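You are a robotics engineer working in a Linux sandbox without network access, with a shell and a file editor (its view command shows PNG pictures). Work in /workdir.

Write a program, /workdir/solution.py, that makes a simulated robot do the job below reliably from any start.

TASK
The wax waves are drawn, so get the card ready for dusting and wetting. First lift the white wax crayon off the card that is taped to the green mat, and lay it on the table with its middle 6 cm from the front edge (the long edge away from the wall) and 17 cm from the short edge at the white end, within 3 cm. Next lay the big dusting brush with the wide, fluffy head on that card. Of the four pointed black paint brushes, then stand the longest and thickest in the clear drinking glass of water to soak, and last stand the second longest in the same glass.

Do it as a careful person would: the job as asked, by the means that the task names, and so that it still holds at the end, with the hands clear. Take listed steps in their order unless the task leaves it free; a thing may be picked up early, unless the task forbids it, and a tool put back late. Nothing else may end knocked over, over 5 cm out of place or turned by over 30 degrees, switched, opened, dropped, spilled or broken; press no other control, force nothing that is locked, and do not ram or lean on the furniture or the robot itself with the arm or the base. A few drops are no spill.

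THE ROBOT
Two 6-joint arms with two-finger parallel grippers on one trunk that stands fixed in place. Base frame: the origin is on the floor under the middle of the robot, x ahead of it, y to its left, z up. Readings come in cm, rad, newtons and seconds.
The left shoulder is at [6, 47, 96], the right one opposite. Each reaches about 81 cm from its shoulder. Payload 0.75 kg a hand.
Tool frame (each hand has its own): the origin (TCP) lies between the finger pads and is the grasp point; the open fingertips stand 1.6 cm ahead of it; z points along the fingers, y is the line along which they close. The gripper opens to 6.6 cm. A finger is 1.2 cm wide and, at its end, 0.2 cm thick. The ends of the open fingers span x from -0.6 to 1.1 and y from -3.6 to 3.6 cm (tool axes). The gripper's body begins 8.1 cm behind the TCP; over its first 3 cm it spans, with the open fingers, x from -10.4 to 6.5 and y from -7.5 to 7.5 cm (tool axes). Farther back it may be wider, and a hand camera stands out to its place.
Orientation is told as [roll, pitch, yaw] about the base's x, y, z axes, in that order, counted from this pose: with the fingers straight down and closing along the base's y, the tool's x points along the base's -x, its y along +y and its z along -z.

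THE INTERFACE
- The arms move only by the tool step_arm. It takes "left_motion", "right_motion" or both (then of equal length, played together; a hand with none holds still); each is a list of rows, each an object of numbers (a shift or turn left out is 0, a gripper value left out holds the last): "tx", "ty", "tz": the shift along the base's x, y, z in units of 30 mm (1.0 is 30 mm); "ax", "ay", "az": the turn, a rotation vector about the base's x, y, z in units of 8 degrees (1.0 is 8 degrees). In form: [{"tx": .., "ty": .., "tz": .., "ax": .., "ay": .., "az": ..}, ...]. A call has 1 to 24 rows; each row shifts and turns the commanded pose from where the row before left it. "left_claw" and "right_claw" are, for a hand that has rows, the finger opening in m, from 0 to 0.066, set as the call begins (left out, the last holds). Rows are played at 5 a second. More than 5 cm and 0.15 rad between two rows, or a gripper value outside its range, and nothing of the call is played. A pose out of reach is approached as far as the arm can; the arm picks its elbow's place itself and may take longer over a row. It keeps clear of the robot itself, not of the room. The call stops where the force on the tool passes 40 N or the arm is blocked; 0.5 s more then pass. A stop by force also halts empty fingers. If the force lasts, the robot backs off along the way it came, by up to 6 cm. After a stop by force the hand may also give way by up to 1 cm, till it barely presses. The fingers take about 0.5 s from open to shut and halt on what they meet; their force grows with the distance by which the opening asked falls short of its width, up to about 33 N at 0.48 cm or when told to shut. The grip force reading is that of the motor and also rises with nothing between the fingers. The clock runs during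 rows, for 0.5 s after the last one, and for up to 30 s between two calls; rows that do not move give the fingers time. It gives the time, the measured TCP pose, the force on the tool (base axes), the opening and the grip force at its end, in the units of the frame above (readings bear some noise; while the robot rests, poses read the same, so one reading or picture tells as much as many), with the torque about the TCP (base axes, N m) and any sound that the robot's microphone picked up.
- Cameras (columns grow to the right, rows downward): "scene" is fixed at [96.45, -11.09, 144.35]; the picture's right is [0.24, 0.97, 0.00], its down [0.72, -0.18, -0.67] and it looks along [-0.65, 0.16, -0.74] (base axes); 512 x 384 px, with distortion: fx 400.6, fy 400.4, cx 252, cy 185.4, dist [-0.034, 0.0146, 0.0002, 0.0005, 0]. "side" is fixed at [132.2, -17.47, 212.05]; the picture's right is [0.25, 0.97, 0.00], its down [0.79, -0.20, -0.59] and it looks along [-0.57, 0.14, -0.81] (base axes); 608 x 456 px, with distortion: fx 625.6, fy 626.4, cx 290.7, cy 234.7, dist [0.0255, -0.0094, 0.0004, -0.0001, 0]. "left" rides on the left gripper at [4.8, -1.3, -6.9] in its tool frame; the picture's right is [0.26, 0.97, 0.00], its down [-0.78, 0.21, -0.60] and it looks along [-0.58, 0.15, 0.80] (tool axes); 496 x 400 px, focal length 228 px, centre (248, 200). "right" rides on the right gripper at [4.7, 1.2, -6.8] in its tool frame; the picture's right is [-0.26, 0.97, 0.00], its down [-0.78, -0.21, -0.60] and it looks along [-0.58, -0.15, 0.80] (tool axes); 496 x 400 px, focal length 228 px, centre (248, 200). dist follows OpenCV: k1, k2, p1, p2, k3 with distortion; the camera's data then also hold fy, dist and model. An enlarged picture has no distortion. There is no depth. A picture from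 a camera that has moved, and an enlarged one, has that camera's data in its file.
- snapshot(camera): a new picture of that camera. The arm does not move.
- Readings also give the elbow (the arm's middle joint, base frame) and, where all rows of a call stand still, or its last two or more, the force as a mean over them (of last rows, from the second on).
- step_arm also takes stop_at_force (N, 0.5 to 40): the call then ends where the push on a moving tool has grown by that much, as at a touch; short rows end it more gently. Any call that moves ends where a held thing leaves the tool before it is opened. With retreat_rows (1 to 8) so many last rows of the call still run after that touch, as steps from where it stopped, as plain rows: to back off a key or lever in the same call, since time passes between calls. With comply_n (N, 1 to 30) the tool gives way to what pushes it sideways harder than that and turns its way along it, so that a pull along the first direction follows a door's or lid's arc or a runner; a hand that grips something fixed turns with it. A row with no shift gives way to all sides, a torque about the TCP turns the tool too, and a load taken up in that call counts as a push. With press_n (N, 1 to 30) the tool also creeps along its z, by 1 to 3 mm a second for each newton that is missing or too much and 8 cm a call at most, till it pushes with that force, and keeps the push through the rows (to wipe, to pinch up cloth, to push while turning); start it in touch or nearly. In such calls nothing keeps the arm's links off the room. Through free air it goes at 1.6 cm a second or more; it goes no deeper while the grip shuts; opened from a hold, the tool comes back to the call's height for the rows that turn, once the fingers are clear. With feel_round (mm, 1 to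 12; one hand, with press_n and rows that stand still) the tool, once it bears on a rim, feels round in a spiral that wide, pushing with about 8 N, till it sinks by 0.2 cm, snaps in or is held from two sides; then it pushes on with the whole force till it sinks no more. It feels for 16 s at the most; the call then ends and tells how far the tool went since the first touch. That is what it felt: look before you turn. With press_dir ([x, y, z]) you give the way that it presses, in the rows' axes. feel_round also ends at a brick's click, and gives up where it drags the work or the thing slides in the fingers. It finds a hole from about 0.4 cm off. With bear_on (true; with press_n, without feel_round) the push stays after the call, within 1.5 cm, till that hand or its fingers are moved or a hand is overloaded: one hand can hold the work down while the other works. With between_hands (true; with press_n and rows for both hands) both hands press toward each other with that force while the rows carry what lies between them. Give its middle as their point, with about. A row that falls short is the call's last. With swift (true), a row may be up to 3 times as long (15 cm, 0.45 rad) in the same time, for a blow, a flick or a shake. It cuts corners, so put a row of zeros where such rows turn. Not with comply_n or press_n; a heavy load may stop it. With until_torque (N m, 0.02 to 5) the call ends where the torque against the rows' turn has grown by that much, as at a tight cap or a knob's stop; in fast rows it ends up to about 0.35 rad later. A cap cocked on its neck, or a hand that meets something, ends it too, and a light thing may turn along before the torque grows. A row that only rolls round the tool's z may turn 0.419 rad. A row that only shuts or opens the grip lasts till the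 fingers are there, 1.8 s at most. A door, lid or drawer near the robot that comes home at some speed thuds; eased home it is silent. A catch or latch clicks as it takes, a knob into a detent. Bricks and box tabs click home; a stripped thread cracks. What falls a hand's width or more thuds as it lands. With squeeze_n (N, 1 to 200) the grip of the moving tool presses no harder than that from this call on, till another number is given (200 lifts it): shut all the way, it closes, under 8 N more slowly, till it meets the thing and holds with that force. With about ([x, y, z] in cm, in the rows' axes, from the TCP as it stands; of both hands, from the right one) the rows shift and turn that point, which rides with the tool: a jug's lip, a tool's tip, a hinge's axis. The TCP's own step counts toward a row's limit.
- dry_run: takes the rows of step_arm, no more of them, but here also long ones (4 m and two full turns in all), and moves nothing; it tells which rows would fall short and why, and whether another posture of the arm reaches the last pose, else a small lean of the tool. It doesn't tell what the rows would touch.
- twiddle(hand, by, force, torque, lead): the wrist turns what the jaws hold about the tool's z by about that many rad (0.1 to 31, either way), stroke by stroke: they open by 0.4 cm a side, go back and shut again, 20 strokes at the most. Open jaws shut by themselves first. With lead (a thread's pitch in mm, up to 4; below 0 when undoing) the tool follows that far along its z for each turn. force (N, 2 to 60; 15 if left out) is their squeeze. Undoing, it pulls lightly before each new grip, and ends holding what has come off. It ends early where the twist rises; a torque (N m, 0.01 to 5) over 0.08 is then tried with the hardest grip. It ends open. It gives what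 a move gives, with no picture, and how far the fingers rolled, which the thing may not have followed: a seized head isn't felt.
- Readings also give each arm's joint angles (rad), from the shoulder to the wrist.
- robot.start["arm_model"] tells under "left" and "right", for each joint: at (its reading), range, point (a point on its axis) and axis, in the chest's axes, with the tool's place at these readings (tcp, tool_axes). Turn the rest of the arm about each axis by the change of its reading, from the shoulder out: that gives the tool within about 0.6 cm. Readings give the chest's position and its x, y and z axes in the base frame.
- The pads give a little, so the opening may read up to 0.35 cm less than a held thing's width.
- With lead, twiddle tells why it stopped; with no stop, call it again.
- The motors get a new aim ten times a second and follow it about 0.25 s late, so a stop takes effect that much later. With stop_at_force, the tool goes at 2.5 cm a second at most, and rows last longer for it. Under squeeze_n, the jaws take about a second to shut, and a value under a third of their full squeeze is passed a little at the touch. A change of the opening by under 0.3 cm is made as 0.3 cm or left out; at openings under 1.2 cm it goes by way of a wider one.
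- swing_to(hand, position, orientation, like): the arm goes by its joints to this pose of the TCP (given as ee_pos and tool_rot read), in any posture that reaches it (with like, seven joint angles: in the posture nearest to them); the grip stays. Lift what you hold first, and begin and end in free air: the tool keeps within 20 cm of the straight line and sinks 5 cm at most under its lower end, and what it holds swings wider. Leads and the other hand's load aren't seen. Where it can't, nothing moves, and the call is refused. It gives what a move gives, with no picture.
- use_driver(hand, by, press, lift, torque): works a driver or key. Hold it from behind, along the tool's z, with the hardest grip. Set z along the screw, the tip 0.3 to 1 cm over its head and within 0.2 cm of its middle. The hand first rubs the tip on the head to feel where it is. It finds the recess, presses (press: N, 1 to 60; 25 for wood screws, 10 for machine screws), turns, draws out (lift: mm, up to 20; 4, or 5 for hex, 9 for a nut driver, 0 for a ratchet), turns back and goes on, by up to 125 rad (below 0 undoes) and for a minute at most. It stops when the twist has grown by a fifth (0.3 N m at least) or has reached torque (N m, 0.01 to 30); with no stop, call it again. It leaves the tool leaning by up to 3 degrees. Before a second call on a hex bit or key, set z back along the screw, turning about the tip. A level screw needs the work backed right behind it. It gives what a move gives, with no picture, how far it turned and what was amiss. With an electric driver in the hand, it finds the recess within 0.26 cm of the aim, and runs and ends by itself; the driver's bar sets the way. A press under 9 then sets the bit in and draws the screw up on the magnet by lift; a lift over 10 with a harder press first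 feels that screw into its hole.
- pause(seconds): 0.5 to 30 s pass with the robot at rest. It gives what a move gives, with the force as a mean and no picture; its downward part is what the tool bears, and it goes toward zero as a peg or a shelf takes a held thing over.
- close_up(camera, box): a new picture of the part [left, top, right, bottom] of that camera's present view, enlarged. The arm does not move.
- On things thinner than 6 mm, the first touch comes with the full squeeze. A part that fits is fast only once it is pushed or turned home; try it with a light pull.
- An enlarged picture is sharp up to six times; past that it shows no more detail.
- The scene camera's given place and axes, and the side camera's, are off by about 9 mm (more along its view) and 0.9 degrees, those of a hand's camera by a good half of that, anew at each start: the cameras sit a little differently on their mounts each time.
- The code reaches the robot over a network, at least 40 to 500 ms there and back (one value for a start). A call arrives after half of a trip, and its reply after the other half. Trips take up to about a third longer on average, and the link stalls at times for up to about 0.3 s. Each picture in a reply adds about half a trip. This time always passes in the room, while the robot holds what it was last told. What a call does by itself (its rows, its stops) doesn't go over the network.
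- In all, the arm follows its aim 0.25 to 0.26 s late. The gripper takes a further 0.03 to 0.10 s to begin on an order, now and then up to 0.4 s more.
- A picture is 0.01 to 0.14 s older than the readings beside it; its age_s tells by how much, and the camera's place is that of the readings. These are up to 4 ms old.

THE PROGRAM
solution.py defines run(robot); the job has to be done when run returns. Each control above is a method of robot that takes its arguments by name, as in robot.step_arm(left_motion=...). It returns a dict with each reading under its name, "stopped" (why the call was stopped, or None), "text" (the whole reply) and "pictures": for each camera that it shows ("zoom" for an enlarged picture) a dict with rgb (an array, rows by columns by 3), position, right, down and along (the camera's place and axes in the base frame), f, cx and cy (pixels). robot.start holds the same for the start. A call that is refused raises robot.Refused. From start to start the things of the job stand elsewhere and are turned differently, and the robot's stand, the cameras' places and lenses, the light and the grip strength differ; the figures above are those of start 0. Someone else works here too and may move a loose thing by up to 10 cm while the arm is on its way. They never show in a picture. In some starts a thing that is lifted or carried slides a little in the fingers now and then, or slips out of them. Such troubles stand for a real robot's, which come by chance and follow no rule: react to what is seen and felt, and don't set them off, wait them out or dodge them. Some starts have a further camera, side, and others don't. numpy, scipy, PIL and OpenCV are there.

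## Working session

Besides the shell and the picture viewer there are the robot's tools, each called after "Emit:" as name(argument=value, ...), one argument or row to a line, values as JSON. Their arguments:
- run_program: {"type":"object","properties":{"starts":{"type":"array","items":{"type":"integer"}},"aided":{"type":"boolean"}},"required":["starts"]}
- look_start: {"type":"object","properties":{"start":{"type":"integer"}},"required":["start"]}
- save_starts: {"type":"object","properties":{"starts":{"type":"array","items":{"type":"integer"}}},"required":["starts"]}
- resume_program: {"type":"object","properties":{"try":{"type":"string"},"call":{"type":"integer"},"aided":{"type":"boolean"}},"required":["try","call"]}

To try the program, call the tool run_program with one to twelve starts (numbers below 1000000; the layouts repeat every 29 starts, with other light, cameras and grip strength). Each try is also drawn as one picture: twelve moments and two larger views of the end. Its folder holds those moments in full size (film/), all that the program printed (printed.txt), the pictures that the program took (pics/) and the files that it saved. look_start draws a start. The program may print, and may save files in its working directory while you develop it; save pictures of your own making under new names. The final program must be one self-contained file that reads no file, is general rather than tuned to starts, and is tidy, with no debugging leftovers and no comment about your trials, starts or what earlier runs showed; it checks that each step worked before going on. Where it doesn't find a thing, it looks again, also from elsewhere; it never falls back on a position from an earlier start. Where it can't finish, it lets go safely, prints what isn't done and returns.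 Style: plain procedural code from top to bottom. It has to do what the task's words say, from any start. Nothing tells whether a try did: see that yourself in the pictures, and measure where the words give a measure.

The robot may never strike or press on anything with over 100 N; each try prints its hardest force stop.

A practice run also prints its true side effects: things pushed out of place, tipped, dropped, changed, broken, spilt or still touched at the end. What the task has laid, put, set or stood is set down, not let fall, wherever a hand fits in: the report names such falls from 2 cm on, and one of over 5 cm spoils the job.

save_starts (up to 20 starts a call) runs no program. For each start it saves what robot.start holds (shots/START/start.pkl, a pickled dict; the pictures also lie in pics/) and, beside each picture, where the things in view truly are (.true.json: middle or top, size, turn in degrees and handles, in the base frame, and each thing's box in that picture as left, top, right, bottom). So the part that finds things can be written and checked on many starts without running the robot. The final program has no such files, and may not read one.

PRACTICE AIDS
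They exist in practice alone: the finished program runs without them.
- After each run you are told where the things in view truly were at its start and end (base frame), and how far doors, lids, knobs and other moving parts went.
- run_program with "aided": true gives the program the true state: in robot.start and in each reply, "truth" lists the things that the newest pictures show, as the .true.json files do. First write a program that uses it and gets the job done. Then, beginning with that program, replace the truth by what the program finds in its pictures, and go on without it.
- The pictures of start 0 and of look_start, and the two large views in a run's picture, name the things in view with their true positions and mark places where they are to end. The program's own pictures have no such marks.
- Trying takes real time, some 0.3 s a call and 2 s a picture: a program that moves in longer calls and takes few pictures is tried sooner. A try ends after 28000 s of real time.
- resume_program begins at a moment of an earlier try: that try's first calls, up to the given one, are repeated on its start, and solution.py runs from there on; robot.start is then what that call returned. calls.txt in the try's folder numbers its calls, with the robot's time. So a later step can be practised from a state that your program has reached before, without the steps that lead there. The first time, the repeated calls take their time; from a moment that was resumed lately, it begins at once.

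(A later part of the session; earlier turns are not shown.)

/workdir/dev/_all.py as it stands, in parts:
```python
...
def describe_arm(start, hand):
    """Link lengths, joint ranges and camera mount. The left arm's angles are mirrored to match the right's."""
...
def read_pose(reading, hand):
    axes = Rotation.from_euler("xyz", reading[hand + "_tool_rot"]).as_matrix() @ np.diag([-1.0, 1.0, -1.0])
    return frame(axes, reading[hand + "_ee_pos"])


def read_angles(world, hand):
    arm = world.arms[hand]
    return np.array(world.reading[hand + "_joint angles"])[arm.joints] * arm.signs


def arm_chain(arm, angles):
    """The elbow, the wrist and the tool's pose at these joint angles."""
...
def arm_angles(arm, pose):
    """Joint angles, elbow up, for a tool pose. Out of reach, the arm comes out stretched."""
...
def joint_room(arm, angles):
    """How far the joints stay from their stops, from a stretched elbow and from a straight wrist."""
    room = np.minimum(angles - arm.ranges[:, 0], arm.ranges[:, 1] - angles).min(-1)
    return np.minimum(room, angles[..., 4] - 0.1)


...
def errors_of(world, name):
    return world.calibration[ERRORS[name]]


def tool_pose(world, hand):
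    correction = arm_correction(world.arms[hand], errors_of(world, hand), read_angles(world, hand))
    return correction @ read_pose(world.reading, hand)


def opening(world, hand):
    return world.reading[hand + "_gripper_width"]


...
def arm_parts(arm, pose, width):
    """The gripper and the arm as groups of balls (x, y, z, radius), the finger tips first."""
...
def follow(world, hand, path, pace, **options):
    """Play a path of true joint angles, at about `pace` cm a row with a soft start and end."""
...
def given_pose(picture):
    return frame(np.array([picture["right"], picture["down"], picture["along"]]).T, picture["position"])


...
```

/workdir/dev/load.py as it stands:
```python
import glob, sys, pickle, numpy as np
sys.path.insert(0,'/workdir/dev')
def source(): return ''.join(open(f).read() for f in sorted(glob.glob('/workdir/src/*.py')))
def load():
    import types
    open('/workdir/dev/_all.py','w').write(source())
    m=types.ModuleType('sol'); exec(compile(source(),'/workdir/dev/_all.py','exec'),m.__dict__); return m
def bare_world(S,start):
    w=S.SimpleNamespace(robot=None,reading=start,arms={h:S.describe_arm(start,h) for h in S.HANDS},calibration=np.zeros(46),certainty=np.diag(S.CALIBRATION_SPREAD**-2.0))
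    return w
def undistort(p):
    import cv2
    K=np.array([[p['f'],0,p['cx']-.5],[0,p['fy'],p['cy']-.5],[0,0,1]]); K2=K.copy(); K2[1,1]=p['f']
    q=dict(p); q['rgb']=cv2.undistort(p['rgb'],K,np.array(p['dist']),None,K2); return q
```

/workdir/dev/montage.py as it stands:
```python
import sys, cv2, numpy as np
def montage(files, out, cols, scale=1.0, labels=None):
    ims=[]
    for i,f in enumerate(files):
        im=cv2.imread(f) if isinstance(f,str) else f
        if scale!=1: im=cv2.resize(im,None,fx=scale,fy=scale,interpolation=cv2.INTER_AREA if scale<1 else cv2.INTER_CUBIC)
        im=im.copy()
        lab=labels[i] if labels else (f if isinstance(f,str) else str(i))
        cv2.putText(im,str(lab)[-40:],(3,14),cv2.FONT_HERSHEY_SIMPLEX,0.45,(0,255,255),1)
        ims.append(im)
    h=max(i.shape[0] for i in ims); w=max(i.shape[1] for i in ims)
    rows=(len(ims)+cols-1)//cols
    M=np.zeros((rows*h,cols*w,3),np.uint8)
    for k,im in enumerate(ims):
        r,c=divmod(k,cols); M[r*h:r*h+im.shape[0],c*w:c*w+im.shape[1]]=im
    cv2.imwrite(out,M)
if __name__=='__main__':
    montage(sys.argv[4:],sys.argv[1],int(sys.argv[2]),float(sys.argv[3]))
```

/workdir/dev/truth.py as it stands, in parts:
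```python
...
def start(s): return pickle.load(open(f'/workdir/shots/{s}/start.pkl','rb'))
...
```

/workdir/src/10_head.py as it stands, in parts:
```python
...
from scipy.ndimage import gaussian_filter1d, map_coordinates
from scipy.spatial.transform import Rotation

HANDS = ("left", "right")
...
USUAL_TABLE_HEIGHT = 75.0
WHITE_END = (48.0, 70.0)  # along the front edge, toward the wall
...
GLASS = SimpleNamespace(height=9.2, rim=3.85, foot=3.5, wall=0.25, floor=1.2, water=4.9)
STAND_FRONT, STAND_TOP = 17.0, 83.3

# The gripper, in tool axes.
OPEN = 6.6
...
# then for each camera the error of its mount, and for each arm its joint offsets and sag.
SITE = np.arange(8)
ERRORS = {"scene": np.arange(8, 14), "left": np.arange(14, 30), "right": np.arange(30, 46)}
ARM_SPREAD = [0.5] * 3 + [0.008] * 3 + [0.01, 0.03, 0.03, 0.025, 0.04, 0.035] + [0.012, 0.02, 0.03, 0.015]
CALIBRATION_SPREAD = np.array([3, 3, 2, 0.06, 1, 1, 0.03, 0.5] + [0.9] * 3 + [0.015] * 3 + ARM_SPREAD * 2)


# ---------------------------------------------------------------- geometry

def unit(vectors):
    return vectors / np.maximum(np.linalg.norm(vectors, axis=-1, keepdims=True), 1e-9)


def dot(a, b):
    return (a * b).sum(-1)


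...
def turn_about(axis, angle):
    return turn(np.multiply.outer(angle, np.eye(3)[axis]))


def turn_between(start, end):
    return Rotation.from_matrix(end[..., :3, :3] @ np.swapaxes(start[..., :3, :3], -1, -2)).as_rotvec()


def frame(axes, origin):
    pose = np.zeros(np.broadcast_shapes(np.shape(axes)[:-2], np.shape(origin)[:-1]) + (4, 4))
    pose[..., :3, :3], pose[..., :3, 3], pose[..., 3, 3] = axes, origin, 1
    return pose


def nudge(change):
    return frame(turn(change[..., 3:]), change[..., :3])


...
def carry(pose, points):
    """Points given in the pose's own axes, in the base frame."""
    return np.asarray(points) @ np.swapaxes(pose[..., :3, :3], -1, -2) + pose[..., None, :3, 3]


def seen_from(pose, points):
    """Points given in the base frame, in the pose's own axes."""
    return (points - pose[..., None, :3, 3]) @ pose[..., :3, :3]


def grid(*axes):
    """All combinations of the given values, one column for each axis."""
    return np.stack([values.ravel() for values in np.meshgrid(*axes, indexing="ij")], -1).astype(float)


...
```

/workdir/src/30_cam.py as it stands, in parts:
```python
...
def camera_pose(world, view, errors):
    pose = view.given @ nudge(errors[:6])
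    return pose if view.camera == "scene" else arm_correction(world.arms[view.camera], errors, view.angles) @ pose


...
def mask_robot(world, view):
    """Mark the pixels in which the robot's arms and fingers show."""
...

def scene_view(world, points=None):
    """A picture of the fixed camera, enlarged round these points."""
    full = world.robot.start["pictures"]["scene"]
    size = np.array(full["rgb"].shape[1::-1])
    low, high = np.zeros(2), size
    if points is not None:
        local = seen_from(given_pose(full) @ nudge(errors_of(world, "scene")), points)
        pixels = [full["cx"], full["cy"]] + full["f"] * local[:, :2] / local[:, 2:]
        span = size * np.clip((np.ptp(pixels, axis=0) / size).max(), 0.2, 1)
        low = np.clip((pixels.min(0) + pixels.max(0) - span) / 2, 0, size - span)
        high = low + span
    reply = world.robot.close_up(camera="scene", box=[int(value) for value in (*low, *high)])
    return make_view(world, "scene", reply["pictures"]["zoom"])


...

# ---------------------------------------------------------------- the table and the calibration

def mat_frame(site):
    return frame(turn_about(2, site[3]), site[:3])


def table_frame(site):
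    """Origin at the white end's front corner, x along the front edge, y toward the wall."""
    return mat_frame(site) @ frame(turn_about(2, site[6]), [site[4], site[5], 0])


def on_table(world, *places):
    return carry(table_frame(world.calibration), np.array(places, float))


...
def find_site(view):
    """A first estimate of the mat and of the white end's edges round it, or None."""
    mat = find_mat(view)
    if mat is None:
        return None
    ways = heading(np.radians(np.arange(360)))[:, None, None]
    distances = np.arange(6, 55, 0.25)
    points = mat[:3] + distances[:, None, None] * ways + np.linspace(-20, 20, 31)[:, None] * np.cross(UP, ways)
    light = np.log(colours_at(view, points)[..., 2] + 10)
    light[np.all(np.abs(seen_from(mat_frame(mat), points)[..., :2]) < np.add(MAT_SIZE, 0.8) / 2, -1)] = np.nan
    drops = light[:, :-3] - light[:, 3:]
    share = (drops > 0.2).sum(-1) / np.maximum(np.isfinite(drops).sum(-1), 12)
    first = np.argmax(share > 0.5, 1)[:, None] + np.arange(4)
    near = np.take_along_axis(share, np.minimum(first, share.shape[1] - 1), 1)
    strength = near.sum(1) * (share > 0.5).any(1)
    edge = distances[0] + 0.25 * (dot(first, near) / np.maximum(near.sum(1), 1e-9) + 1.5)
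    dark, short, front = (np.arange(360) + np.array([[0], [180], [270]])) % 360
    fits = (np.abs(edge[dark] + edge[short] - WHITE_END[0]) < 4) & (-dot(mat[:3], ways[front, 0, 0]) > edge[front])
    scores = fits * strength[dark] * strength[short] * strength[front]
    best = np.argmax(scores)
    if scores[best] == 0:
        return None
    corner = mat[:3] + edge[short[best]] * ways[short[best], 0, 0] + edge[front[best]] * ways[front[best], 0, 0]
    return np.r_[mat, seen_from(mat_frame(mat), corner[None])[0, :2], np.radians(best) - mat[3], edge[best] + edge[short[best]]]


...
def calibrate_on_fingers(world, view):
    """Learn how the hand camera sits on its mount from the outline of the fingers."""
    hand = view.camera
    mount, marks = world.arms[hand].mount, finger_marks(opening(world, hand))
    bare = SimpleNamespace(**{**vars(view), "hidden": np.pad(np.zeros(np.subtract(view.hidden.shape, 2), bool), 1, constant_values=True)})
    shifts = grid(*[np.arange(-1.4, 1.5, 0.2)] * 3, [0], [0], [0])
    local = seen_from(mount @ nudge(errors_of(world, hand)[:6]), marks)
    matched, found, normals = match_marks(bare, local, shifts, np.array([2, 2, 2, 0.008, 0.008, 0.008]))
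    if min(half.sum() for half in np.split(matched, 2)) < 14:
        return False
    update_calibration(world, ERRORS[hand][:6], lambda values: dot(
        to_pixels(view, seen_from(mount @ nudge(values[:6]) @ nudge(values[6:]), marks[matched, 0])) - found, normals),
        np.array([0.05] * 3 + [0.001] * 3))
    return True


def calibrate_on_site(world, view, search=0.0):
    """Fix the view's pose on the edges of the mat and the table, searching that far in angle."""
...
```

View /workdir/dev/m1.png

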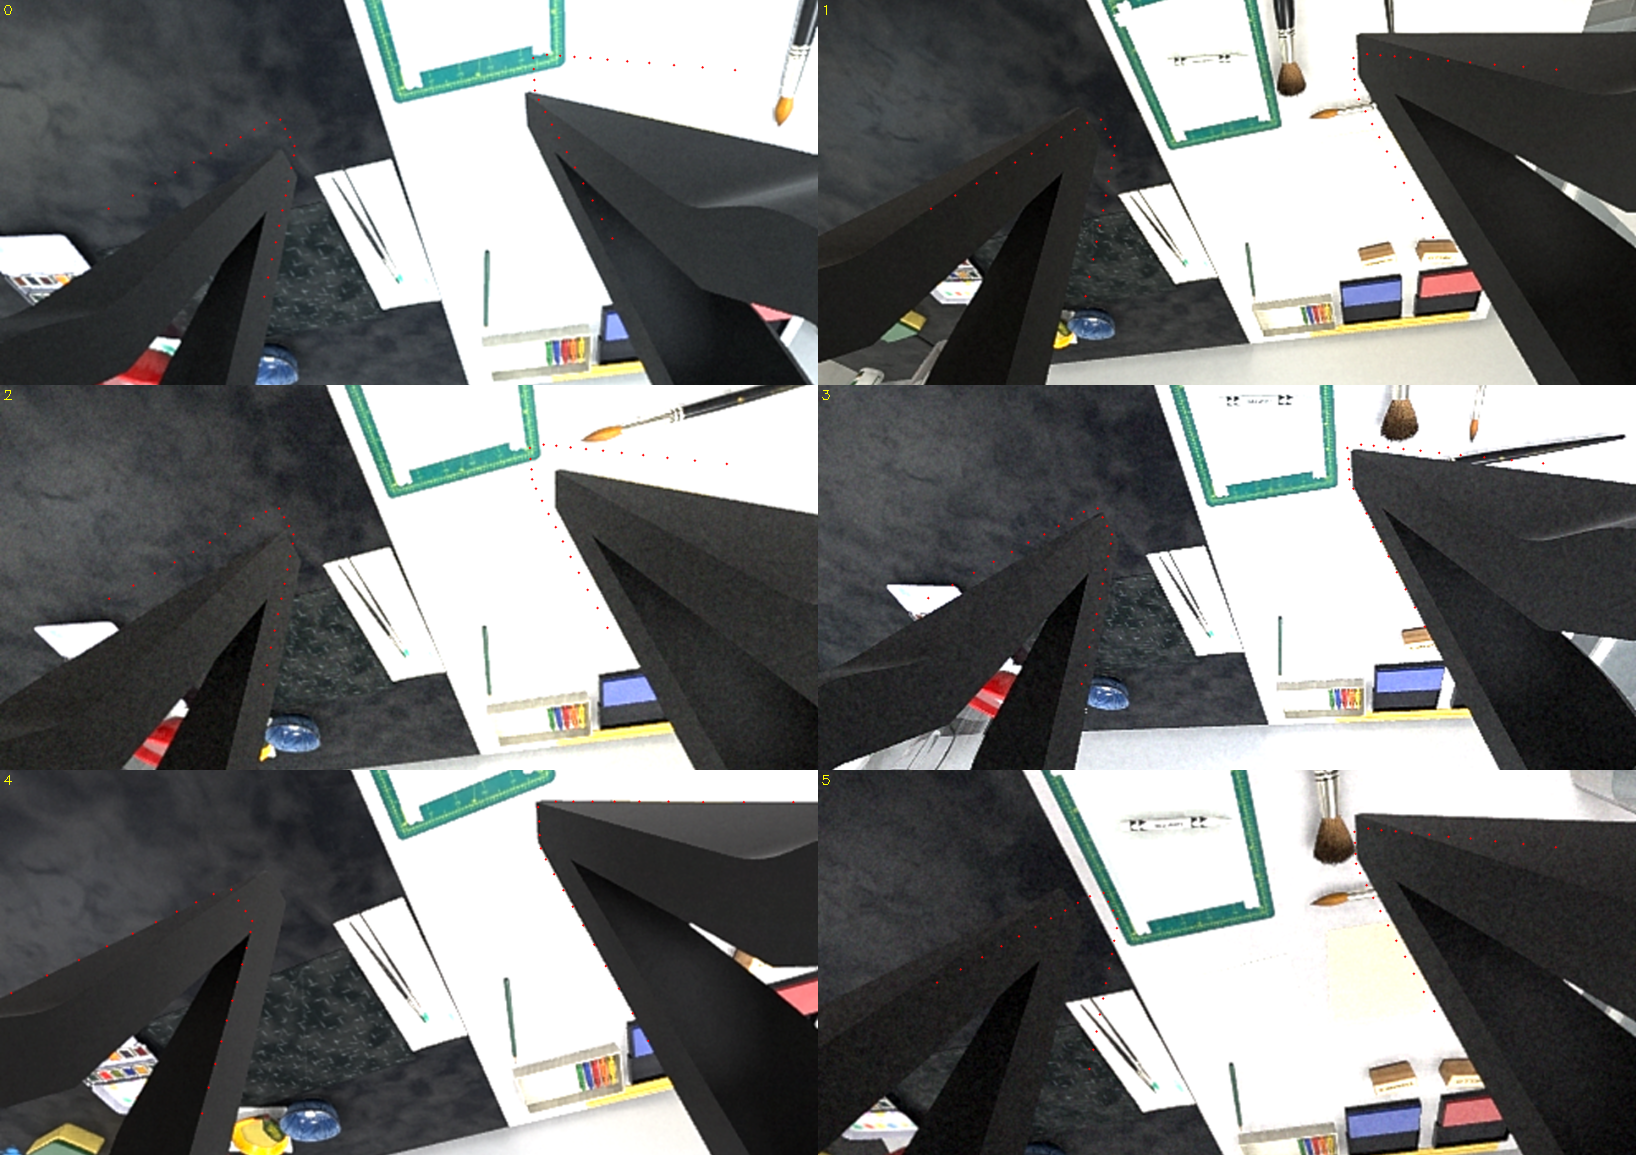

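```bash
cd /workdir && cat > dev/t4.py <<'E'
from load import *
S=load()
np.set_printoptions(suppress=True,linewidth=200)
for s in (2,3):
    D=pickle.load(open(f'runs/004_start{s}/log.pkl','rb'))
    w=bare_world(S,D['start'])
    for h in S.HANDS:
        M=[];F=[];G=[]
        for e in D['log']:
            if e['h']!=h: continue
            w.reading=e['r']
            P=S.read_pose(e['r'],h); C=S.given_pose(e['pic']); K=S.arm_chain(w.arms[h],S.read_angles(w,h))[2]
            m=np.linalg.inv(P)@C; M.append(np.r_[m[:3,3],S.turn_between(w.arms[h].mount,m)*100])
            m=np.linalg.inv(K)@P; F.append(np.r_[m[:3,3],S.turn_between(np.eye(4),m)*100])
            m=np.linalg.inv(K)@C; G.append(np.r_[m[:3,3],S.turn_between(w.arms[h].mount,m)*100])
        print(s,h,'start mount',w.arms[h].mount[:3,3].round(2))
        for n,a in (('read->cam',M),('fk->read',F),('fk->cam',G)): print('  ',n,np.mean(a,0).round(3),np.std(a,0).round(3))
E
python dev/t4.py
```

```text
2 left start mount [ 4.72 -1.3  -6.93]
   read->cam [ 4.742 -1.263 -6.899  0.112 -0.145 -0.002] [0.016 0.033 0.015 0.079 0.127 0.053]
   fk->read [ 0.001 -0.002 -0.014 -0.001 -0.098 -0.079] [0.031 0.025 0.03  0.062 0.083 0.093]
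   fk->cam [ 4.748 -1.268 -6.908  0.111 -0.243 -0.08 ] [0.032 0.041 0.03  0.091 0.13  0.075]
2 right start mount [ 4.67  1.27 -7.02]
   read->cam [ 4.738  1.216 -7.01  -0.144 -0.101 -0.006] [0.053 0.054 0.026 0.137 0.136 0.062]
   fk->read [-0.012  0.009 -0.008 -0.06  -0.081  0.087] [0.017 0.037 0.036 0.112 0.092 0.086]
   fk->cam [ 4.731  1.225 -7.015 -0.204 -0.182  0.081] [0.05  0.057 0.042 0.153 0.115 0.107]
3 left start mount [ 4.7  -1.25 -6.9 ]
   read->cam [ 4.745 -1.244 -6.903 -0.054  0.097 -0.048] [0.029 0.032 0.013 0.049 0.057 0.054]
   fk->read [-0.008 -0.008  0.031  0.032 -0.057 -0.094] [0.031 0.031 0.026 0.108 0.101 0.121]
   fk->cam [ 4.74  -1.254 -6.87  -0.022  0.04  -0.143] [0.036 0.036 0.029 0.082 0.095 0.102]
3 right start mount [ 4.72  1.31 -7.04]
   read->cam [ 4.716  1.226 -7.017  0.001  0.116 -0.113] [0.038 0.071 0.019 0.047 0.071 0.045]
   fk->read [-0.006 -0.005  0.005  0.045 -0.097  0.108] [0.035 0.033 0.034 0.074 0.088 0.112]
   fk->cam [ 4.716  1.229 -7.006  0.045  0.019 -0.004] [0.042 0.073 0.032 0.081 0.082 0.096]
```

```bash
cd /workdir && python - <<'E'
import sys; sys.path.insert(0,'dev')
import pickle
from montage import montage
L=pickle.load(open('runs/006_start22/log.pkl','rb'))
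montage([v[1]['rgb'][...,::-1] for v in L.values()],'dev/m1.png',3,1.0,list(L))
print({k:(v if k!='rgb' else v.shape) for k,v in list(L.values())[0][1].items()})
E
cat runs/006_start22/calls.txt | head; python - <<'E'
import pickle
d=pickle.load(open('/workdir/shots/0/start.pkl','rb'))
print(d['arm_model']['right']['range']); print(list(d))
E
```

```text
{'position': array([ 7.5010e+01, -1.0000e-02,  1.4987e+02]), 'right': array([-0.0897,  0.996 ,  0.    ]), 'down': array([ 0.7923,  0.0714, -0.6059]), 'along': array([-0.6035, -0.0544, -0.7955]), 'f': 2766.6, 'cx': 750.4, 'cy': -270.0, 'age_s': 0.064, 'rgb': (384, 512, 3)}
1 0.1 s close_up
2 0.4 s close_up
3 0.6 s close_up
4 0.9 s close_up
5 1.2 s close_up
[[-3.05433, 3.05433], [-1.81514, 1.22173], [0.0, 0.0], [0.03491, 3.10669], [-3.05433, 3.05433], [-1.8326, 2.19911], [-3.05433, 3.05433]]
['stopped', 'text', 'clock', 'left_ee_pos', 'left_tool_rot', 'left_ft_force', 'left_wrist_torque', 'left_gripper_width', 'left_grip_force', 'left_joint angles', 'left_elbow', 'right_ee_pos', 'right_tool_rot', 'right_ft_force', 'right_wrist_torque', 'right_gripper_width', 'right_grip_force', 'right_joint angles', 'right_elbow', 'chest position', 'chest axes', 'pictures', 'arm_model']
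```

View /workdir/dev/m1.png

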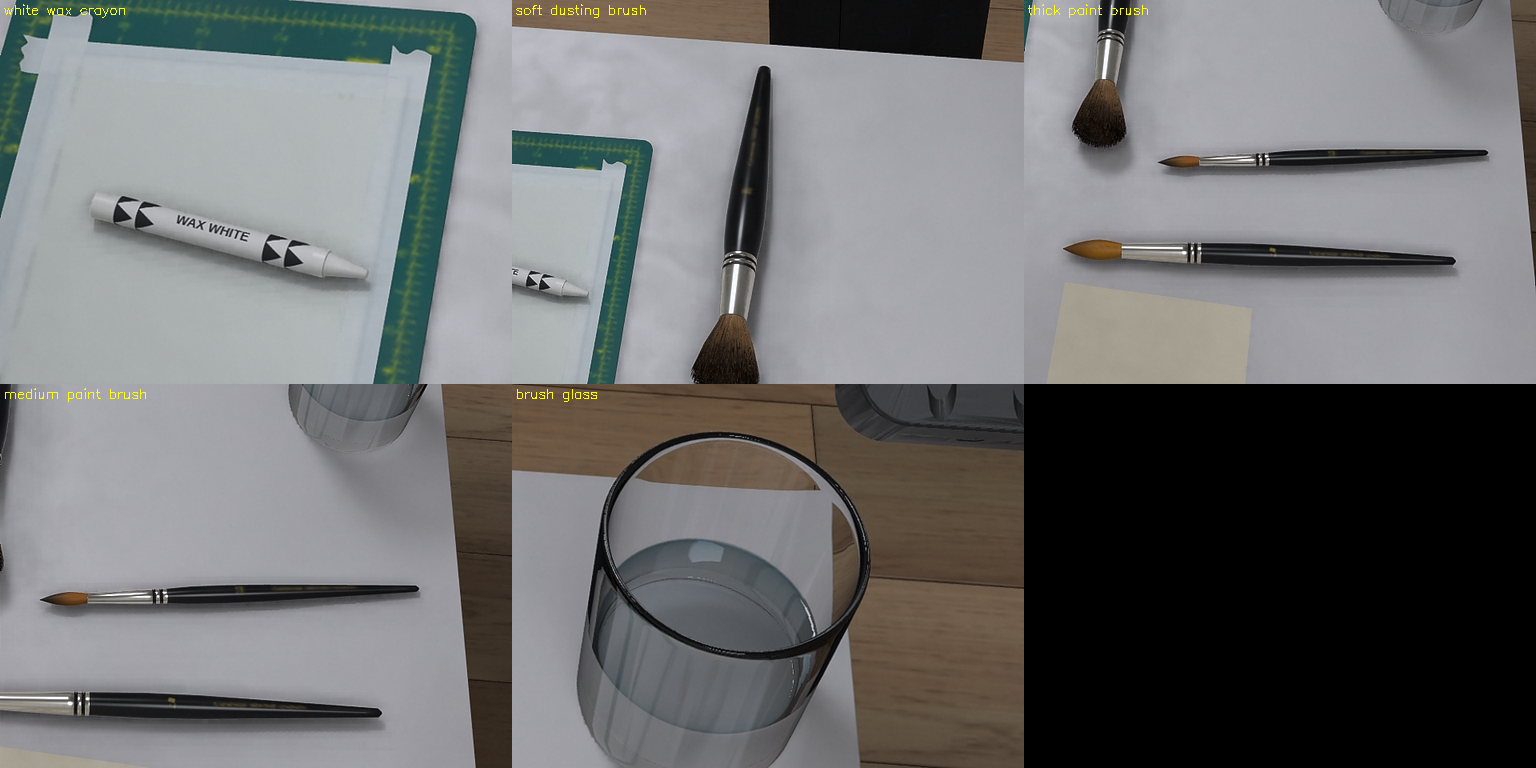

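```bash
cd /workdir && python - <<'E'
import re
p='src/10_head.py'; s=open(p).read()
s=s.replace('''SITE = np.arange(8)
ERRORS = {"scene": np.arange(8, 14), "left": np.arange(14, 30), "right": np.arange(30, 46)}
ARM_SPREAD = [0.5] * 3 + [0.008] * 3 +''','''SITE = np.arange(7)
ERRORS = {"scene": np.arange(7, 13), "left": np.arange(13, 29), "right": np.arange(29, 45)}
ARM_SPREAD = [0.35, 0.35, 0.7] + [0.007] * 3 +''').replace("[3, 3, 2, 0.06, 1, 1, 0.03, 0.5]","[3, 3, 2, 0.06, 1, 1, 0.03]")
s=s.replace("from scipy.spatial.transform import Rotation","from scipy.spatial.distance import cdist\nfrom scipy.spatial.transform import Rotation")
s=s.replace("STAND_FRONT, STAND_TOP = 17.0, 83.3","STAND_FRONT, STAND_TOP = 17.0, 83.3\nFREE_SIDEWAYS, FURNITURE_TOP = 51.0, 104.0  # beyond and below these the hands could meet other furniture")
s=s.replace('''# ---------------------------------------------------------------- geometry
''','''class Trouble(Exception):
    """A step can't go on as planned."""


# ---------------------------------------------------------------- geometry
''')
open(p,'w').write(s)
p='src/30_cam.py'; s=open(p).read()
s=s.replace('''    corner = mat[:3] + edge[short[best]] * ways[short[best], 0, 0] + edge[front[best]] * ways[front[best], 0, 0]
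    return np.r_[mat, seen_from(mat_frame(mat), corner[None])[0, :2], np.radians(best) - mat[3], edge[best] + edge[short[best]]]''','''    corner = mat[:3] + (edge[best] - WHITE_END[0]) * ways[best, 0, 0] + edge[front[best]] * ways[front[best], 0, 0]
    return np.r_[mat, seen_from(mat_frame(mat), corner[None])[0, :2], np.radians(best) - mat[3]]''')
s=s.replace("site[7]","WHITE_END[0]")
s=s.replace("shifts = grid(*[np.arange(-1.4, 1.5, 0.2)] * 3, [0], [0], [0])","shifts = grid(*[np.arange(-1.4, 1.5, 0.14)] * 2, np.arange(-2.4, 2.5, 0.3), [0], [0], [0])")
s=s.replace("np.array([2, 2, 2, 0.008, 0.008, 0.008]))","np.array([2, 2, 2, 0.02, 0.02, 0.02]))").replace("np.split(matched, 2)) < 14","np.split(matched, 2)) < 18")
a=s.index("def scene_view"); b=s.index("# ---------------------------------------------------------------- the table and")
s=s[:a]+'''def take_view(world, camera, points=None):
    """A new picture without distortion, enlarged round these points."""
    sample = world.robot.start["pictures"][camera]
    size = np.array(sample["rgb"].shape[1::-1])
    low, span = np.zeros(2), size
    if points is not None:
        pose = given_pose(sample) if camera == "scene" else tool_pose(world, camera) @ world.arms[camera].mount
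        local = seen_from(pose @ nudge(errors_of(world, camera)[:6]), points)
        pixels = np.clip([sample["cx"], sample["cy"]] + sample["f"] * local[:, :2] / np.maximum(local[:, 2:], 1), 0, size)
        span = size * np.clip((np.ptp(pixels, axis=0) / size).max(), 0.25, 1)
        low = np.clip((pixels.min(0) + pixels.max(0) - span) / 2, 0, size - span)
    reply = world.robot.close_up(camera=camera, box=[int(value) for value in (*low, *(low + span))])
    return make_view(world, camera, reply["pictures"]["zoom"])


'''+s[b:]
open(p,'w').write(s)
p='dev/load.py'; s=open(p).read()
s=s.replace("np.zeros(46)","np.zeros(45)"); open(p,'w').write(s)
E
cat > src/50_plan.py <<'E'
# ---------------------------------------------------------------- keeping clear

def other_hand(hand):
    return HANDS[1 - HANDS.index(hand)]


def arm_balls(arm, pose, width):
    return np.concatenate(arm_parts(arm, pose, width), -2)


def present_balls(world, hand):
    return arm_balls(world.arms[hand], tool_pose(world, hand), opening(world, hand))


def corner_gap(first, second):
    """Signed distance from the region in which both measures are negative."""
    return np.hypot(np.maximum(first, 0), np.maximum(second, 0)) + np.minimum(np.maximum(first, second), 0)


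def fixed_gaps(world, hand, balls):
    """Each ball's gap to the robot's stand, the furniture at the sides and the other arm, less a reserve."""
    x, y, z, radius = np.moveaxis(balls, -1, 0)
    other = present_balls(world, other_hand(hand))
    arm = (cdist(balls[..., :3].reshape(-1, 3), other[:, :3]) - other[:, 3]).min(1).reshape(x.shape)
    return np.minimum.reduce([corner_gap(x - STAND_FRONT, z - STAND_TOP) - 1, arm - 3,
                              corner_gap(FREE_SIDEWAYS - np.abs(y), z - FURNITURE_TOP)]) - radius


def gaps(world, hand, balls, ignore=(), table=True):
    """The least gap between a set of balls and everything round them."""
    least = fixed_gaps(world, hand, balls)
    if table:
        least = np.minimum(least, balls[..., 2] - balls[..., 3] - table_height(world))
    for name, pose in world.things.items():
        if name not in ignore:
            least = np.minimum(least, thing_gaps(name, pose, balls))
    return least.min(-1)


def shortfall(value, wanted):
    """A cost that rises from 0 at the wanted value to 1 at nothing."""
    return np.maximum(1 - value / wanted, 0) ** 2


def blocked_share(eyes, points, balls):
    """The share of the points that the balls hide from the eye."""
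    rays = points - eyes[..., None, :]
    offsets = balls[..., :3] - eyes[..., None, :]
    along = offsets @ np.swapaxes(unit(rays), -1, -2)
    near = dot(offsets, offsets)[..., None] - along ** 2 < (balls[..., 3:] + 0.7) ** 2
    return (near & (along > 0) & (along < np.linalg.norm(rays, axis=-1)[..., None, :])).any(-2).mean(-1)


def scene_eye(world):
    return np.array(world.robot.start["pictures"]["scene"]["position"])


def travel(world, hand, goal):
    """Take the hand, with what it holds, through free air to this pose along the clearest of several arcs."""
    arm = world.arms[hand]
    start, end = arm_angles(arm, tool_pose(world, hand)), arm_angles(arm, goal)
    time = np.linspace(0, 1, 41)[:, None]
    smooth, arch = time ** 2 * (3 - 2 * time), np.sin(np.pi * time) ** 0.6
    lifts, timings = grid([0, 0.06, 0.12, 0.2, 0.3, 0.45, 0.6], [0, -1, 1]).T[..., None, None]
    shares = smooth + timings * smooth * (1 - smooth) * [-1, -1, -1, 1, 1, 1]
    paths = start + shares * (end - start) - lifts * arch * np.eye(6)[1]
    poses = arm_chain(arm, paths)[2]
    balls = arm_balls(arm, poses, opening(world, hand))
    costs = 4 * lifts.ravel() + 0.1 * np.abs(timings.ravel())
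    if world.load and world.load.hand == hand:
        rods = poses @ world.load.hold
        balls = np.concatenate([balls, rod_balls(world.load.name, rods)], -2)
        costs = costs + 5 * (table_inset(world, rods[..., :3, 3]) < 4).mean(-1)
    clear = gaps(world, hand, balls)
    best = np.argmin(costs + 3 * shortfall(clear, 4).sum(-1))
    if clear[best].min() < min(0, clear[best, 0] - 0.3):
        raise Trouble("there is no free way for the %s hand" % hand)
    if not follow(world, hand, paths[best], 2.5 if world.load else 4.0):
        raise Trouble("the %s hand met something on its way" % hand)


# ---------------------------------------------------------------- places to look from

def viewpoints(arm, eyes, target):
    """Tool poses, in all rolls, that show the target above the finger tips from each of these places."""
    eyes, rolls = np.repeat(eyes, 16, 0), np.tile(np.arange(16) * np.pi / 8, len(eyes))
    ways = unit(target - eyes)
    across = unit(np.cross([1.0, 0.1, 0.0], ways))
    axes = np.stack([np.cross(across, ways), across, ways], -1) @ turn_about(2, rolls) @ turn_about(1, 0.22)
    return frame(axes, eyes - axes @ arm.mount[:3, 3])


def posture_costs(world, hand, poses):
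    arm = world.arms[hand]
    angles = arm_angles(arm, poses)
    room, clear = joint_room(arm, angles), gaps(world, hand, arm_balls(arm, poses, OPEN))
    costs = 3 * shortfall(room, 0.5) + 5 * shortfall(clear, 4) + 0.1 * np.abs(angles - read_angles(world, hand)).sum(-1)
    return np.where((room > 0.15) & (clear > 1), costs, np.inf)


def go_to_best(world, hand, poses, costs):
    if not np.isfinite(costs.min()):
        raise Trouble("the %s hand has no free place to look from" % hand)
    pose = poses[np.argmin(costs)]
    if np.abs(arm_angles(world.arms[hand], pose) - read_angles(world, hand)).max() > 0.12:
        travel(world, hand, pose)


def watch(world, hand, points):
    """Park the hand at its side, out of the fixed camera's way, with its own camera on these points."""
    arm = world.arms[hand]
    eyes = grid([22, 30, 38], np.sign(arm.shoulder[1]) * np.array([35, 41]), [110, 118])
    poses = viewpoints(arm, eyes, points.mean(0))
    hiding = blocked_share(scene_eye(world), points, arm_balls(arm, poses, OPEN))
    hidden = blocked_share(carry(poses, arm.mount[None, :3, 3])[:, 0], points, present_balls(world, other_hand(hand)))
    go_to_best(world, hand, poses, posture_costs(world, hand, poses) + 8 * hiding + 4 * hidden)


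def inspect(world, hand, target, earlier):
    """Bring the hand's camera over the table to look at the target, in a posture unlike the earlier ones."""
    arm = world.arms[hand]
    eyes = target + grid(np.arange(-24, 13, 6), np.arange(-18, 19, 6), [30])
    poses = viewpoints(arm, eyes, target)
    costs = posture_costs(world, hand, poses) + np.repeat(np.linalg.norm(eyes - target, axis=1), 16) / 8
    for angles in earlier:
        costs += 4 * shortfall(np.linalg.norm((arm_angles(arm, poses) - angles) * [2, 2, 1.5, 1.5, 1.5, 0.7], axis=1), 3)
    go_to_best(world, hand, poses, costs)
    earlier.append(read_angles(world, hand))


E
cat > src/40_things.py <<'E'
def table_height(world):
    return world.calibration[2]


E
cat > src/70_job.py <<'E'
def work_area(world):
    return on_table(world, *grid(np.linspace(0, 47, 6), np.linspace(0, 40, 5), [0]))


def survey(world):
    """Find the table and calibrate all three cameras on it."""
    world.calibration[2] = USUAL_TABLE_HEIGHT
    for hand in HANDS:
        watch(world, hand, grid(np.linspace(22, 70, 6), np.linspace(-28, 28, 6), [USUAL_TABLE_HEIGHT]))
    view = take_view(world, "scene")
    site = find_site(view)
    if site is None:
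        raise Trouble("the table with the green mat was not found")
    world.calibration[SITE] = site
    print(calibrate_on_site(world, view))
    for hand in HANDS:
        earlier, on_fingers, on_site = [], False, 0
        for place in [(24, 10, 0), (34, 14, 0), (20, 8, 0), (34, 14, 0), (24, 22, 0), (30, 16, 0)]:
            inspect(world, hand, on_table(world, place)[0], earlier)
            view = take_view(world, hand)
            if not on_fingers:
                on_fingers = calibrate_on_fingers(world, view)
                view = refresh(world, view)
            ok = calibrate_on_site(world, view, 0.05 if on_site else 0.11)
            on_site += ok
            print(hand, on_fingers, ok, np.round(earlier[-1], 2))
            if on_fingers and on_site >= 4:
                break
        watch(world, hand, work_area(world))


def refresh(world, view):
    view.pose = camera_pose(world, view, errors_of(world, view.camera))
    mask_robot(world, view)
    return view


def run(robot):
    world = SimpleNamespace(robot=robot, reading=robot.start, arms={hand: describe_arm(robot.start, hand) for hand in HANDS},
                            calibration=np.zeros(len(CALIBRATION_SPREAD)), certainty=np.diag(CALIBRATION_SPREAD ** -2.0),
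                            things={}, load=None)
    survey(world)
    for camera in ("scene",) + HANDS:
        print(camera, calibrate_on_site(world, take_view(world, camera, work_area(world)), 0.022))
    T = table_frame(world.calibration)
    print("corner", T[:3, 3].round(2), np.degrees(np.arctan2(T[1, 0], T[0, 0])).round(2), "mat", seen_from(T, world.calibration[None, :3]).round(2))
E
cat > dev/recorder.py <<'E'


# ================================================================ development recorder
import pickle, time, traceback
LOG = dict(views=[], moves=[], notes=[], truth={})
np.set_printoptions(suppress=True, linewidth=200, precision=2)
_run, _make_view = run, make_view


class Spy:
    def __init__(self, robot):
        self._robot, self.start, self.count, self.Refused = robot, robot.start, 0, robot.Refused
        self.note(robot.start)

    def note(self, reply):
        if reply.get("truth"):
            LOG["truth"] = {t["name"]: t for t in reply["truth"] if "centre" in t}

    def __getattr__(self, name):
        def call(**arguments):
            reply = getattr(self._robot, name)(**arguments)
            self.count += 1
            self.note(reply)
            if name not in ("close_up", "snapshot"):
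                LOG["moves"].append(dict(call=self.count, name=name, arguments=arguments, reply={k: v for k, v in reply.items() if k != "pictures"}))
                if reply.get("stopped"):
                    print("   call", self.count, "STOPPED", reply["stopped"])
            return reply
        return call


def make_view(world, camera, picture):
    view = _make_view(world, camera, picture)
    LOG["world"] = world
    LOG["views"].append(dict(call=world.robot.count, view=view, truth=LOG["truth"], reading={k: v for k, v in world.reading.items() if k != "pictures"},
                             calibration=world.calibration.copy(), certainty=world.certainty.copy(), things=dict(world.things),
                             load=world.load and SimpleNamespace(**vars(world.load))))
    return view


def run(robot):
    began = time.process_time()
    try:
        _run(Spy(robot))
    except Exception:
        print(traceback.format_exc())
    print("cpu", round(time.process_time() - began, 1), "pictures", len(LOG["views"]))
    world = LOG.pop("world", None)
    for entry in LOG["views"]:
        view = entry["view"]
        entry["view"] = {k: v for k, v in vars(view).items() if k in ("camera", "given", "focal", "centre", "angles", "pose")}
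        entry["view"]["png"] = cv2.imencode(".png", view.rgb.astype(np.uint8))[1]
    LOG["start"] = robot.start
    LOG["calibration"] = None if world is None else world.calibration
    pickle.dump(LOG, open("log.pkl", "wb"))
E
cat > dev/build.sh <<'E'
#!/bin/bash
cd /workdir
if [ "$1" = final ]; then cat src/*.py > solution.py; else cat src/*.py dev/recorder.py $1 > solution.py; fi
python -c "import ast;ast.parse(open('solution.py').read())" && wc -l solution.py
E
chmod +x dev/build.sh; dev/build.sh; df -h /workdir | tail -1
```

```text
761 solution.py
/dev/vda        252G  1.8G   80G   3% /
```

Emit:
run_program(
  starts=[2,9],
  aided=true,
)

```text
start 2: the program ran to its end; ended at 0 s after 0 calls; force stops 0; side effects: none; picture: runs/007_start2/film.png
truly, at the start (base frame, cm): white wax crayon middle [37.9, -17.8, 76.7], turned 79.0 degrees; front of the craft table top [35.5, -55.0, 76.0], turned -90.0 degrees; soft dusting brush middle [34.0, -6.0, 77.0], turned 0.0 degrees; watercolour card middle [38.8, -18.9, 76.2], turned -90.0 degrees; thick paint brush middle [48.1, 6.3, 76.6], turned 4.0 degrees; brush glass top [42.5, 15.7, 77.2], turned -175.0 degrees; medium paint brush middle [31.2, 7.0, 76.4], turned 72.0 degrees; right-edge tape strip middle [38.9, -24.4, 76.3], turned -179.0 degrees; small craft mat middle [39.0, -19.0, 76.1], turned -90.0 degrees; top-edge tape strip middle [45.7, -18.9, 76.2], turned -90.0 degrees; bottom-edge tape strip middle [31.8, -18.9, 76.2], turned -90.0 degrees; left-edge tape strip middle [39.0, -13.5, 76.3], turned 180.0 degrees; brush glass middle [42.5, 15.7, 80.6], turned -175.0 degrees; practice card middle [61.0, -16.0, 76.0], turned -86.0 degrees; fine paint brush middle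 [62.2, -32.6, 76.3], turned 4.0 degrees; thin paint brush middle [64.2, -33.5, 76.4], turned 7.0 degrees
truly, at the end (base frame, cm): white wax crayon middle [37.9, -17.8, 76.7], turned 79.0 degrees; front of the craft table top [35.5, -55.0, 76.0], turned -90.0 degrees; soft dusting brush middle [34.0, -6.0, 77.0], turned 0.0 degrees; watercolour card middle [38.8, -18.9, 76.2], turned -90.0 degrees; thick paint brush middle [48.1, 6.3, 76.6], turned 4.0 degrees; brush glass top [42.5, 15.7, 77.2], turned -175.0 degrees; medium paint brush middle [31.2, 7.0, 76.4], turned 72.0 degrees; right-edge tape strip middle [38.9, -24.4, 76.3], turned -179.0 degrees; small craft mat middle [39.0, -19.0, 76.1], turned -90.0 degrees; top-edge tape strip middle [45.7, -18.9, 76.2], turned -90.0 degrees; bottom-edge tape strip middle [31.8, -18.9, 76.2], turned -90.0 degrees; left-edge tape strip middle [39.0, -13.5, 76.3], turned 180.0 degrees; brush glass middle [42.5, 15.7, 80.6], turned -175.0 degrees; practice card middle [61.0, -16.0, 76.0], turned -86.0 degrees; fine paint brush middle [62.2, -32.6, 76.3], turned 4.0 degrees; thin paint brush middle [64.2, -33.5, 76.4], turned 7.0 degrees
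Traceback (most recent call last):
  File "solution.py", line 750, in run
    _run(Spy(robot))
    ~~~~^^^^^^^^^^^^
  File "solution.py", line 702, in run
    survey(world)
    ~~~~~~^^^^^^^
  File "solution.py", line 669, in survey
    watch(world, hand, grid(np.linspace(22, 70, 6), np.linspace(-28, 28, 6), [USUAL_TABLE_HEIGHT]))
    ~~~~~^^^^^^^^^^^^^^^^^^^^^^^^^^^^^^^^^^^^^^^^^^^^^^^^^^^^^^^^^^^^^^^^^^^^^^^^^^^^^^^^^^^^^^^^^^
  File "solution.py", line 646, in watch
    go_to_best(world, hand, poses, posture_costs(world, hand, poses) + 8 * hiding + 4 * hidden)
    ~~~~~~~~~~^^^^^^^^^^^^^^^^^^^^^^^^^^^^^^^^^^^^^^^^^^^^^^^^^^^^^^^^^^^^^^^^^^^^^^^^^^^^^^^^^
  File "solution.py", line 636, in go_to_best
    travel(world, hand, pose)
    ~~~~~~^^^^^^^^^^^^^^^^^^^
  File "solution.py", line 607, in travel
    raise Trouble("there is no free way for the %s hand" % hand)
<run_path>.Trouble: there is no free way for the left hand

cpu 0.2 pictures 0

start 9: the program ran to its end; ended at 0 s after 0 calls; force stops 0; side effects: none; picture: runs/007_start9/film.png
truly, at the start (base frame, cm): white wax crayon middle [37.9, -17.8, 76.7], turned 79.0 degrees; front of the craft table top [35.5, -55.0, 76.0], turned -90.0 degrees; soft dusting brush middle [34.9, -6.7, 77.0], turned 4.0 degrees; watercolour card middle [38.8, -18.9, 76.2], turned -90.0 degrees; thick paint brush middle [49.3, 7.6, 76.6], turned -98.0 degrees; brush glass top [26.4, 15.9, 77.2], turned -107.0 degrees; medium paint brush middle [34.9, 3.1, 76.4], turned -3.0 degrees; brush glass middle [26.4, 15.9, 80.6], turned -107.0 degrees; left-edge tape strip middle [39.0, -13.5, 76.3], turned 180.0 degrees; bottom-edge tape strip middle [31.8, -18.9, 76.2], turned -90.0 degrees; small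 craft mat middle [39.0, -19.0, 76.1], turned -90.0 degrees; right-edge tape strip middle [38.9, -24.4, 76.3], turned -179.0 degrees; top-edge tape strip middle [45.7, -18.9, 76.2], turned -90.0 degrees; practice card middle [61.0, -16.0, 76.0], turned -86.0 degrees; flat greeting card middle [59.0, -2.0, 76.0], turned -93.0 degrees; fine paint brush middle [62.2, -32.6, 76.3], turned 4.0 degrees
truly, at the end (base frame, cm): white wax crayon middle [37.9, -17.8, 76.7], turned 79.0 degrees; front of the craft table top [35.5, -55.0, 76.0], turned -90.0 degrees; soft dusting brush middle [34.9, -6.7, 77.0], turned 4.0 degrees; watercolour card middle [38.8, -18.9, 76.2], turned -90.0 degrees; thick paint brush middle [49.3, 7.6, 76.6], turned -98.0 degrees; brush glass top [26.4, 15.9, 77.2], turned -107.0 degrees; medium paint brush middle [34.9, 3.1, 76.4], turned -3.0 degrees; brush glass middle [26.4, 15.9, 80.6], turned -107.0 degrees; left-edge tape strip middle [39.0, -13.5, 76.3], turned 180.0 degrees; bottom-edge tape strip middle [31.8, -18.9, 76.2], turned -90.0 degrees; small craft mat middle [39.0, -19.0, 76.1], turned -90.0 degrees; right-edge tape strip middle [38.9, -24.4, 76.3], turned -179.0 degrees; top-edge tape strip middle [45.7, -18.9, 76.2], turned -90.0 degrees; practice card middle [61.0, -16.0, 76.0], turned -86.0 degrees; flat greeting card middle [59.0, -2.0, 76.0], turned -93.0 degrees; fine paint brush middle [62.2, -32.6, 76.3], turned 4.0 degrees
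Traceback (most recent call last):
  File "solution.py", line 750, in run
    _run(Spy(robot))
    ~~~~^^^^^^^^^^^^
  File "solution.py", line 702, in run
    survey(world)
    ~~~~~~^^^^^^^
  File "solution.py", line 669, in survey
    watch(world, hand, grid(np.linspace(22, 70, 6), np.linspace(-28, 28, 6), [USUAL_TABLE_HEIGHT]))
    ~~~~~^^^^^^^^^^^^^^^^^^^^^^^^^^^^^^^^^^^^^^^^^^^^^^^^^^^^^^^^^^^^^^^^^^^^^^^^^^^^^^^^^^^^^^^^^^
  File "solution.py", line 646, in watch
    go_to_best(world, hand, poses, posture_costs(world, hand, poses) + 8 * hiding + 4 * hidden)
    ~~~~~~~~~~^^^^^^^^^^^^^^^^^^^^^^^^^^^^^^^^^^^^^^^^^^^^^^^^^^^^^^^^^^^^^^^^^^^^^^^^^^^^^^^^^
  File "solution.py", line 636, in go_to_best
    travel(world, hand, pose)
    ~~~~~~^^^^^^^^^^^^^^^^^^^
  File "solution.py", line 607, in travel
    raise Trouble("there is no free way for the %s hand" % hand)
<run_path>.Trouble: there is no free way for the left hand

cpu 0.1 pictures 0
```

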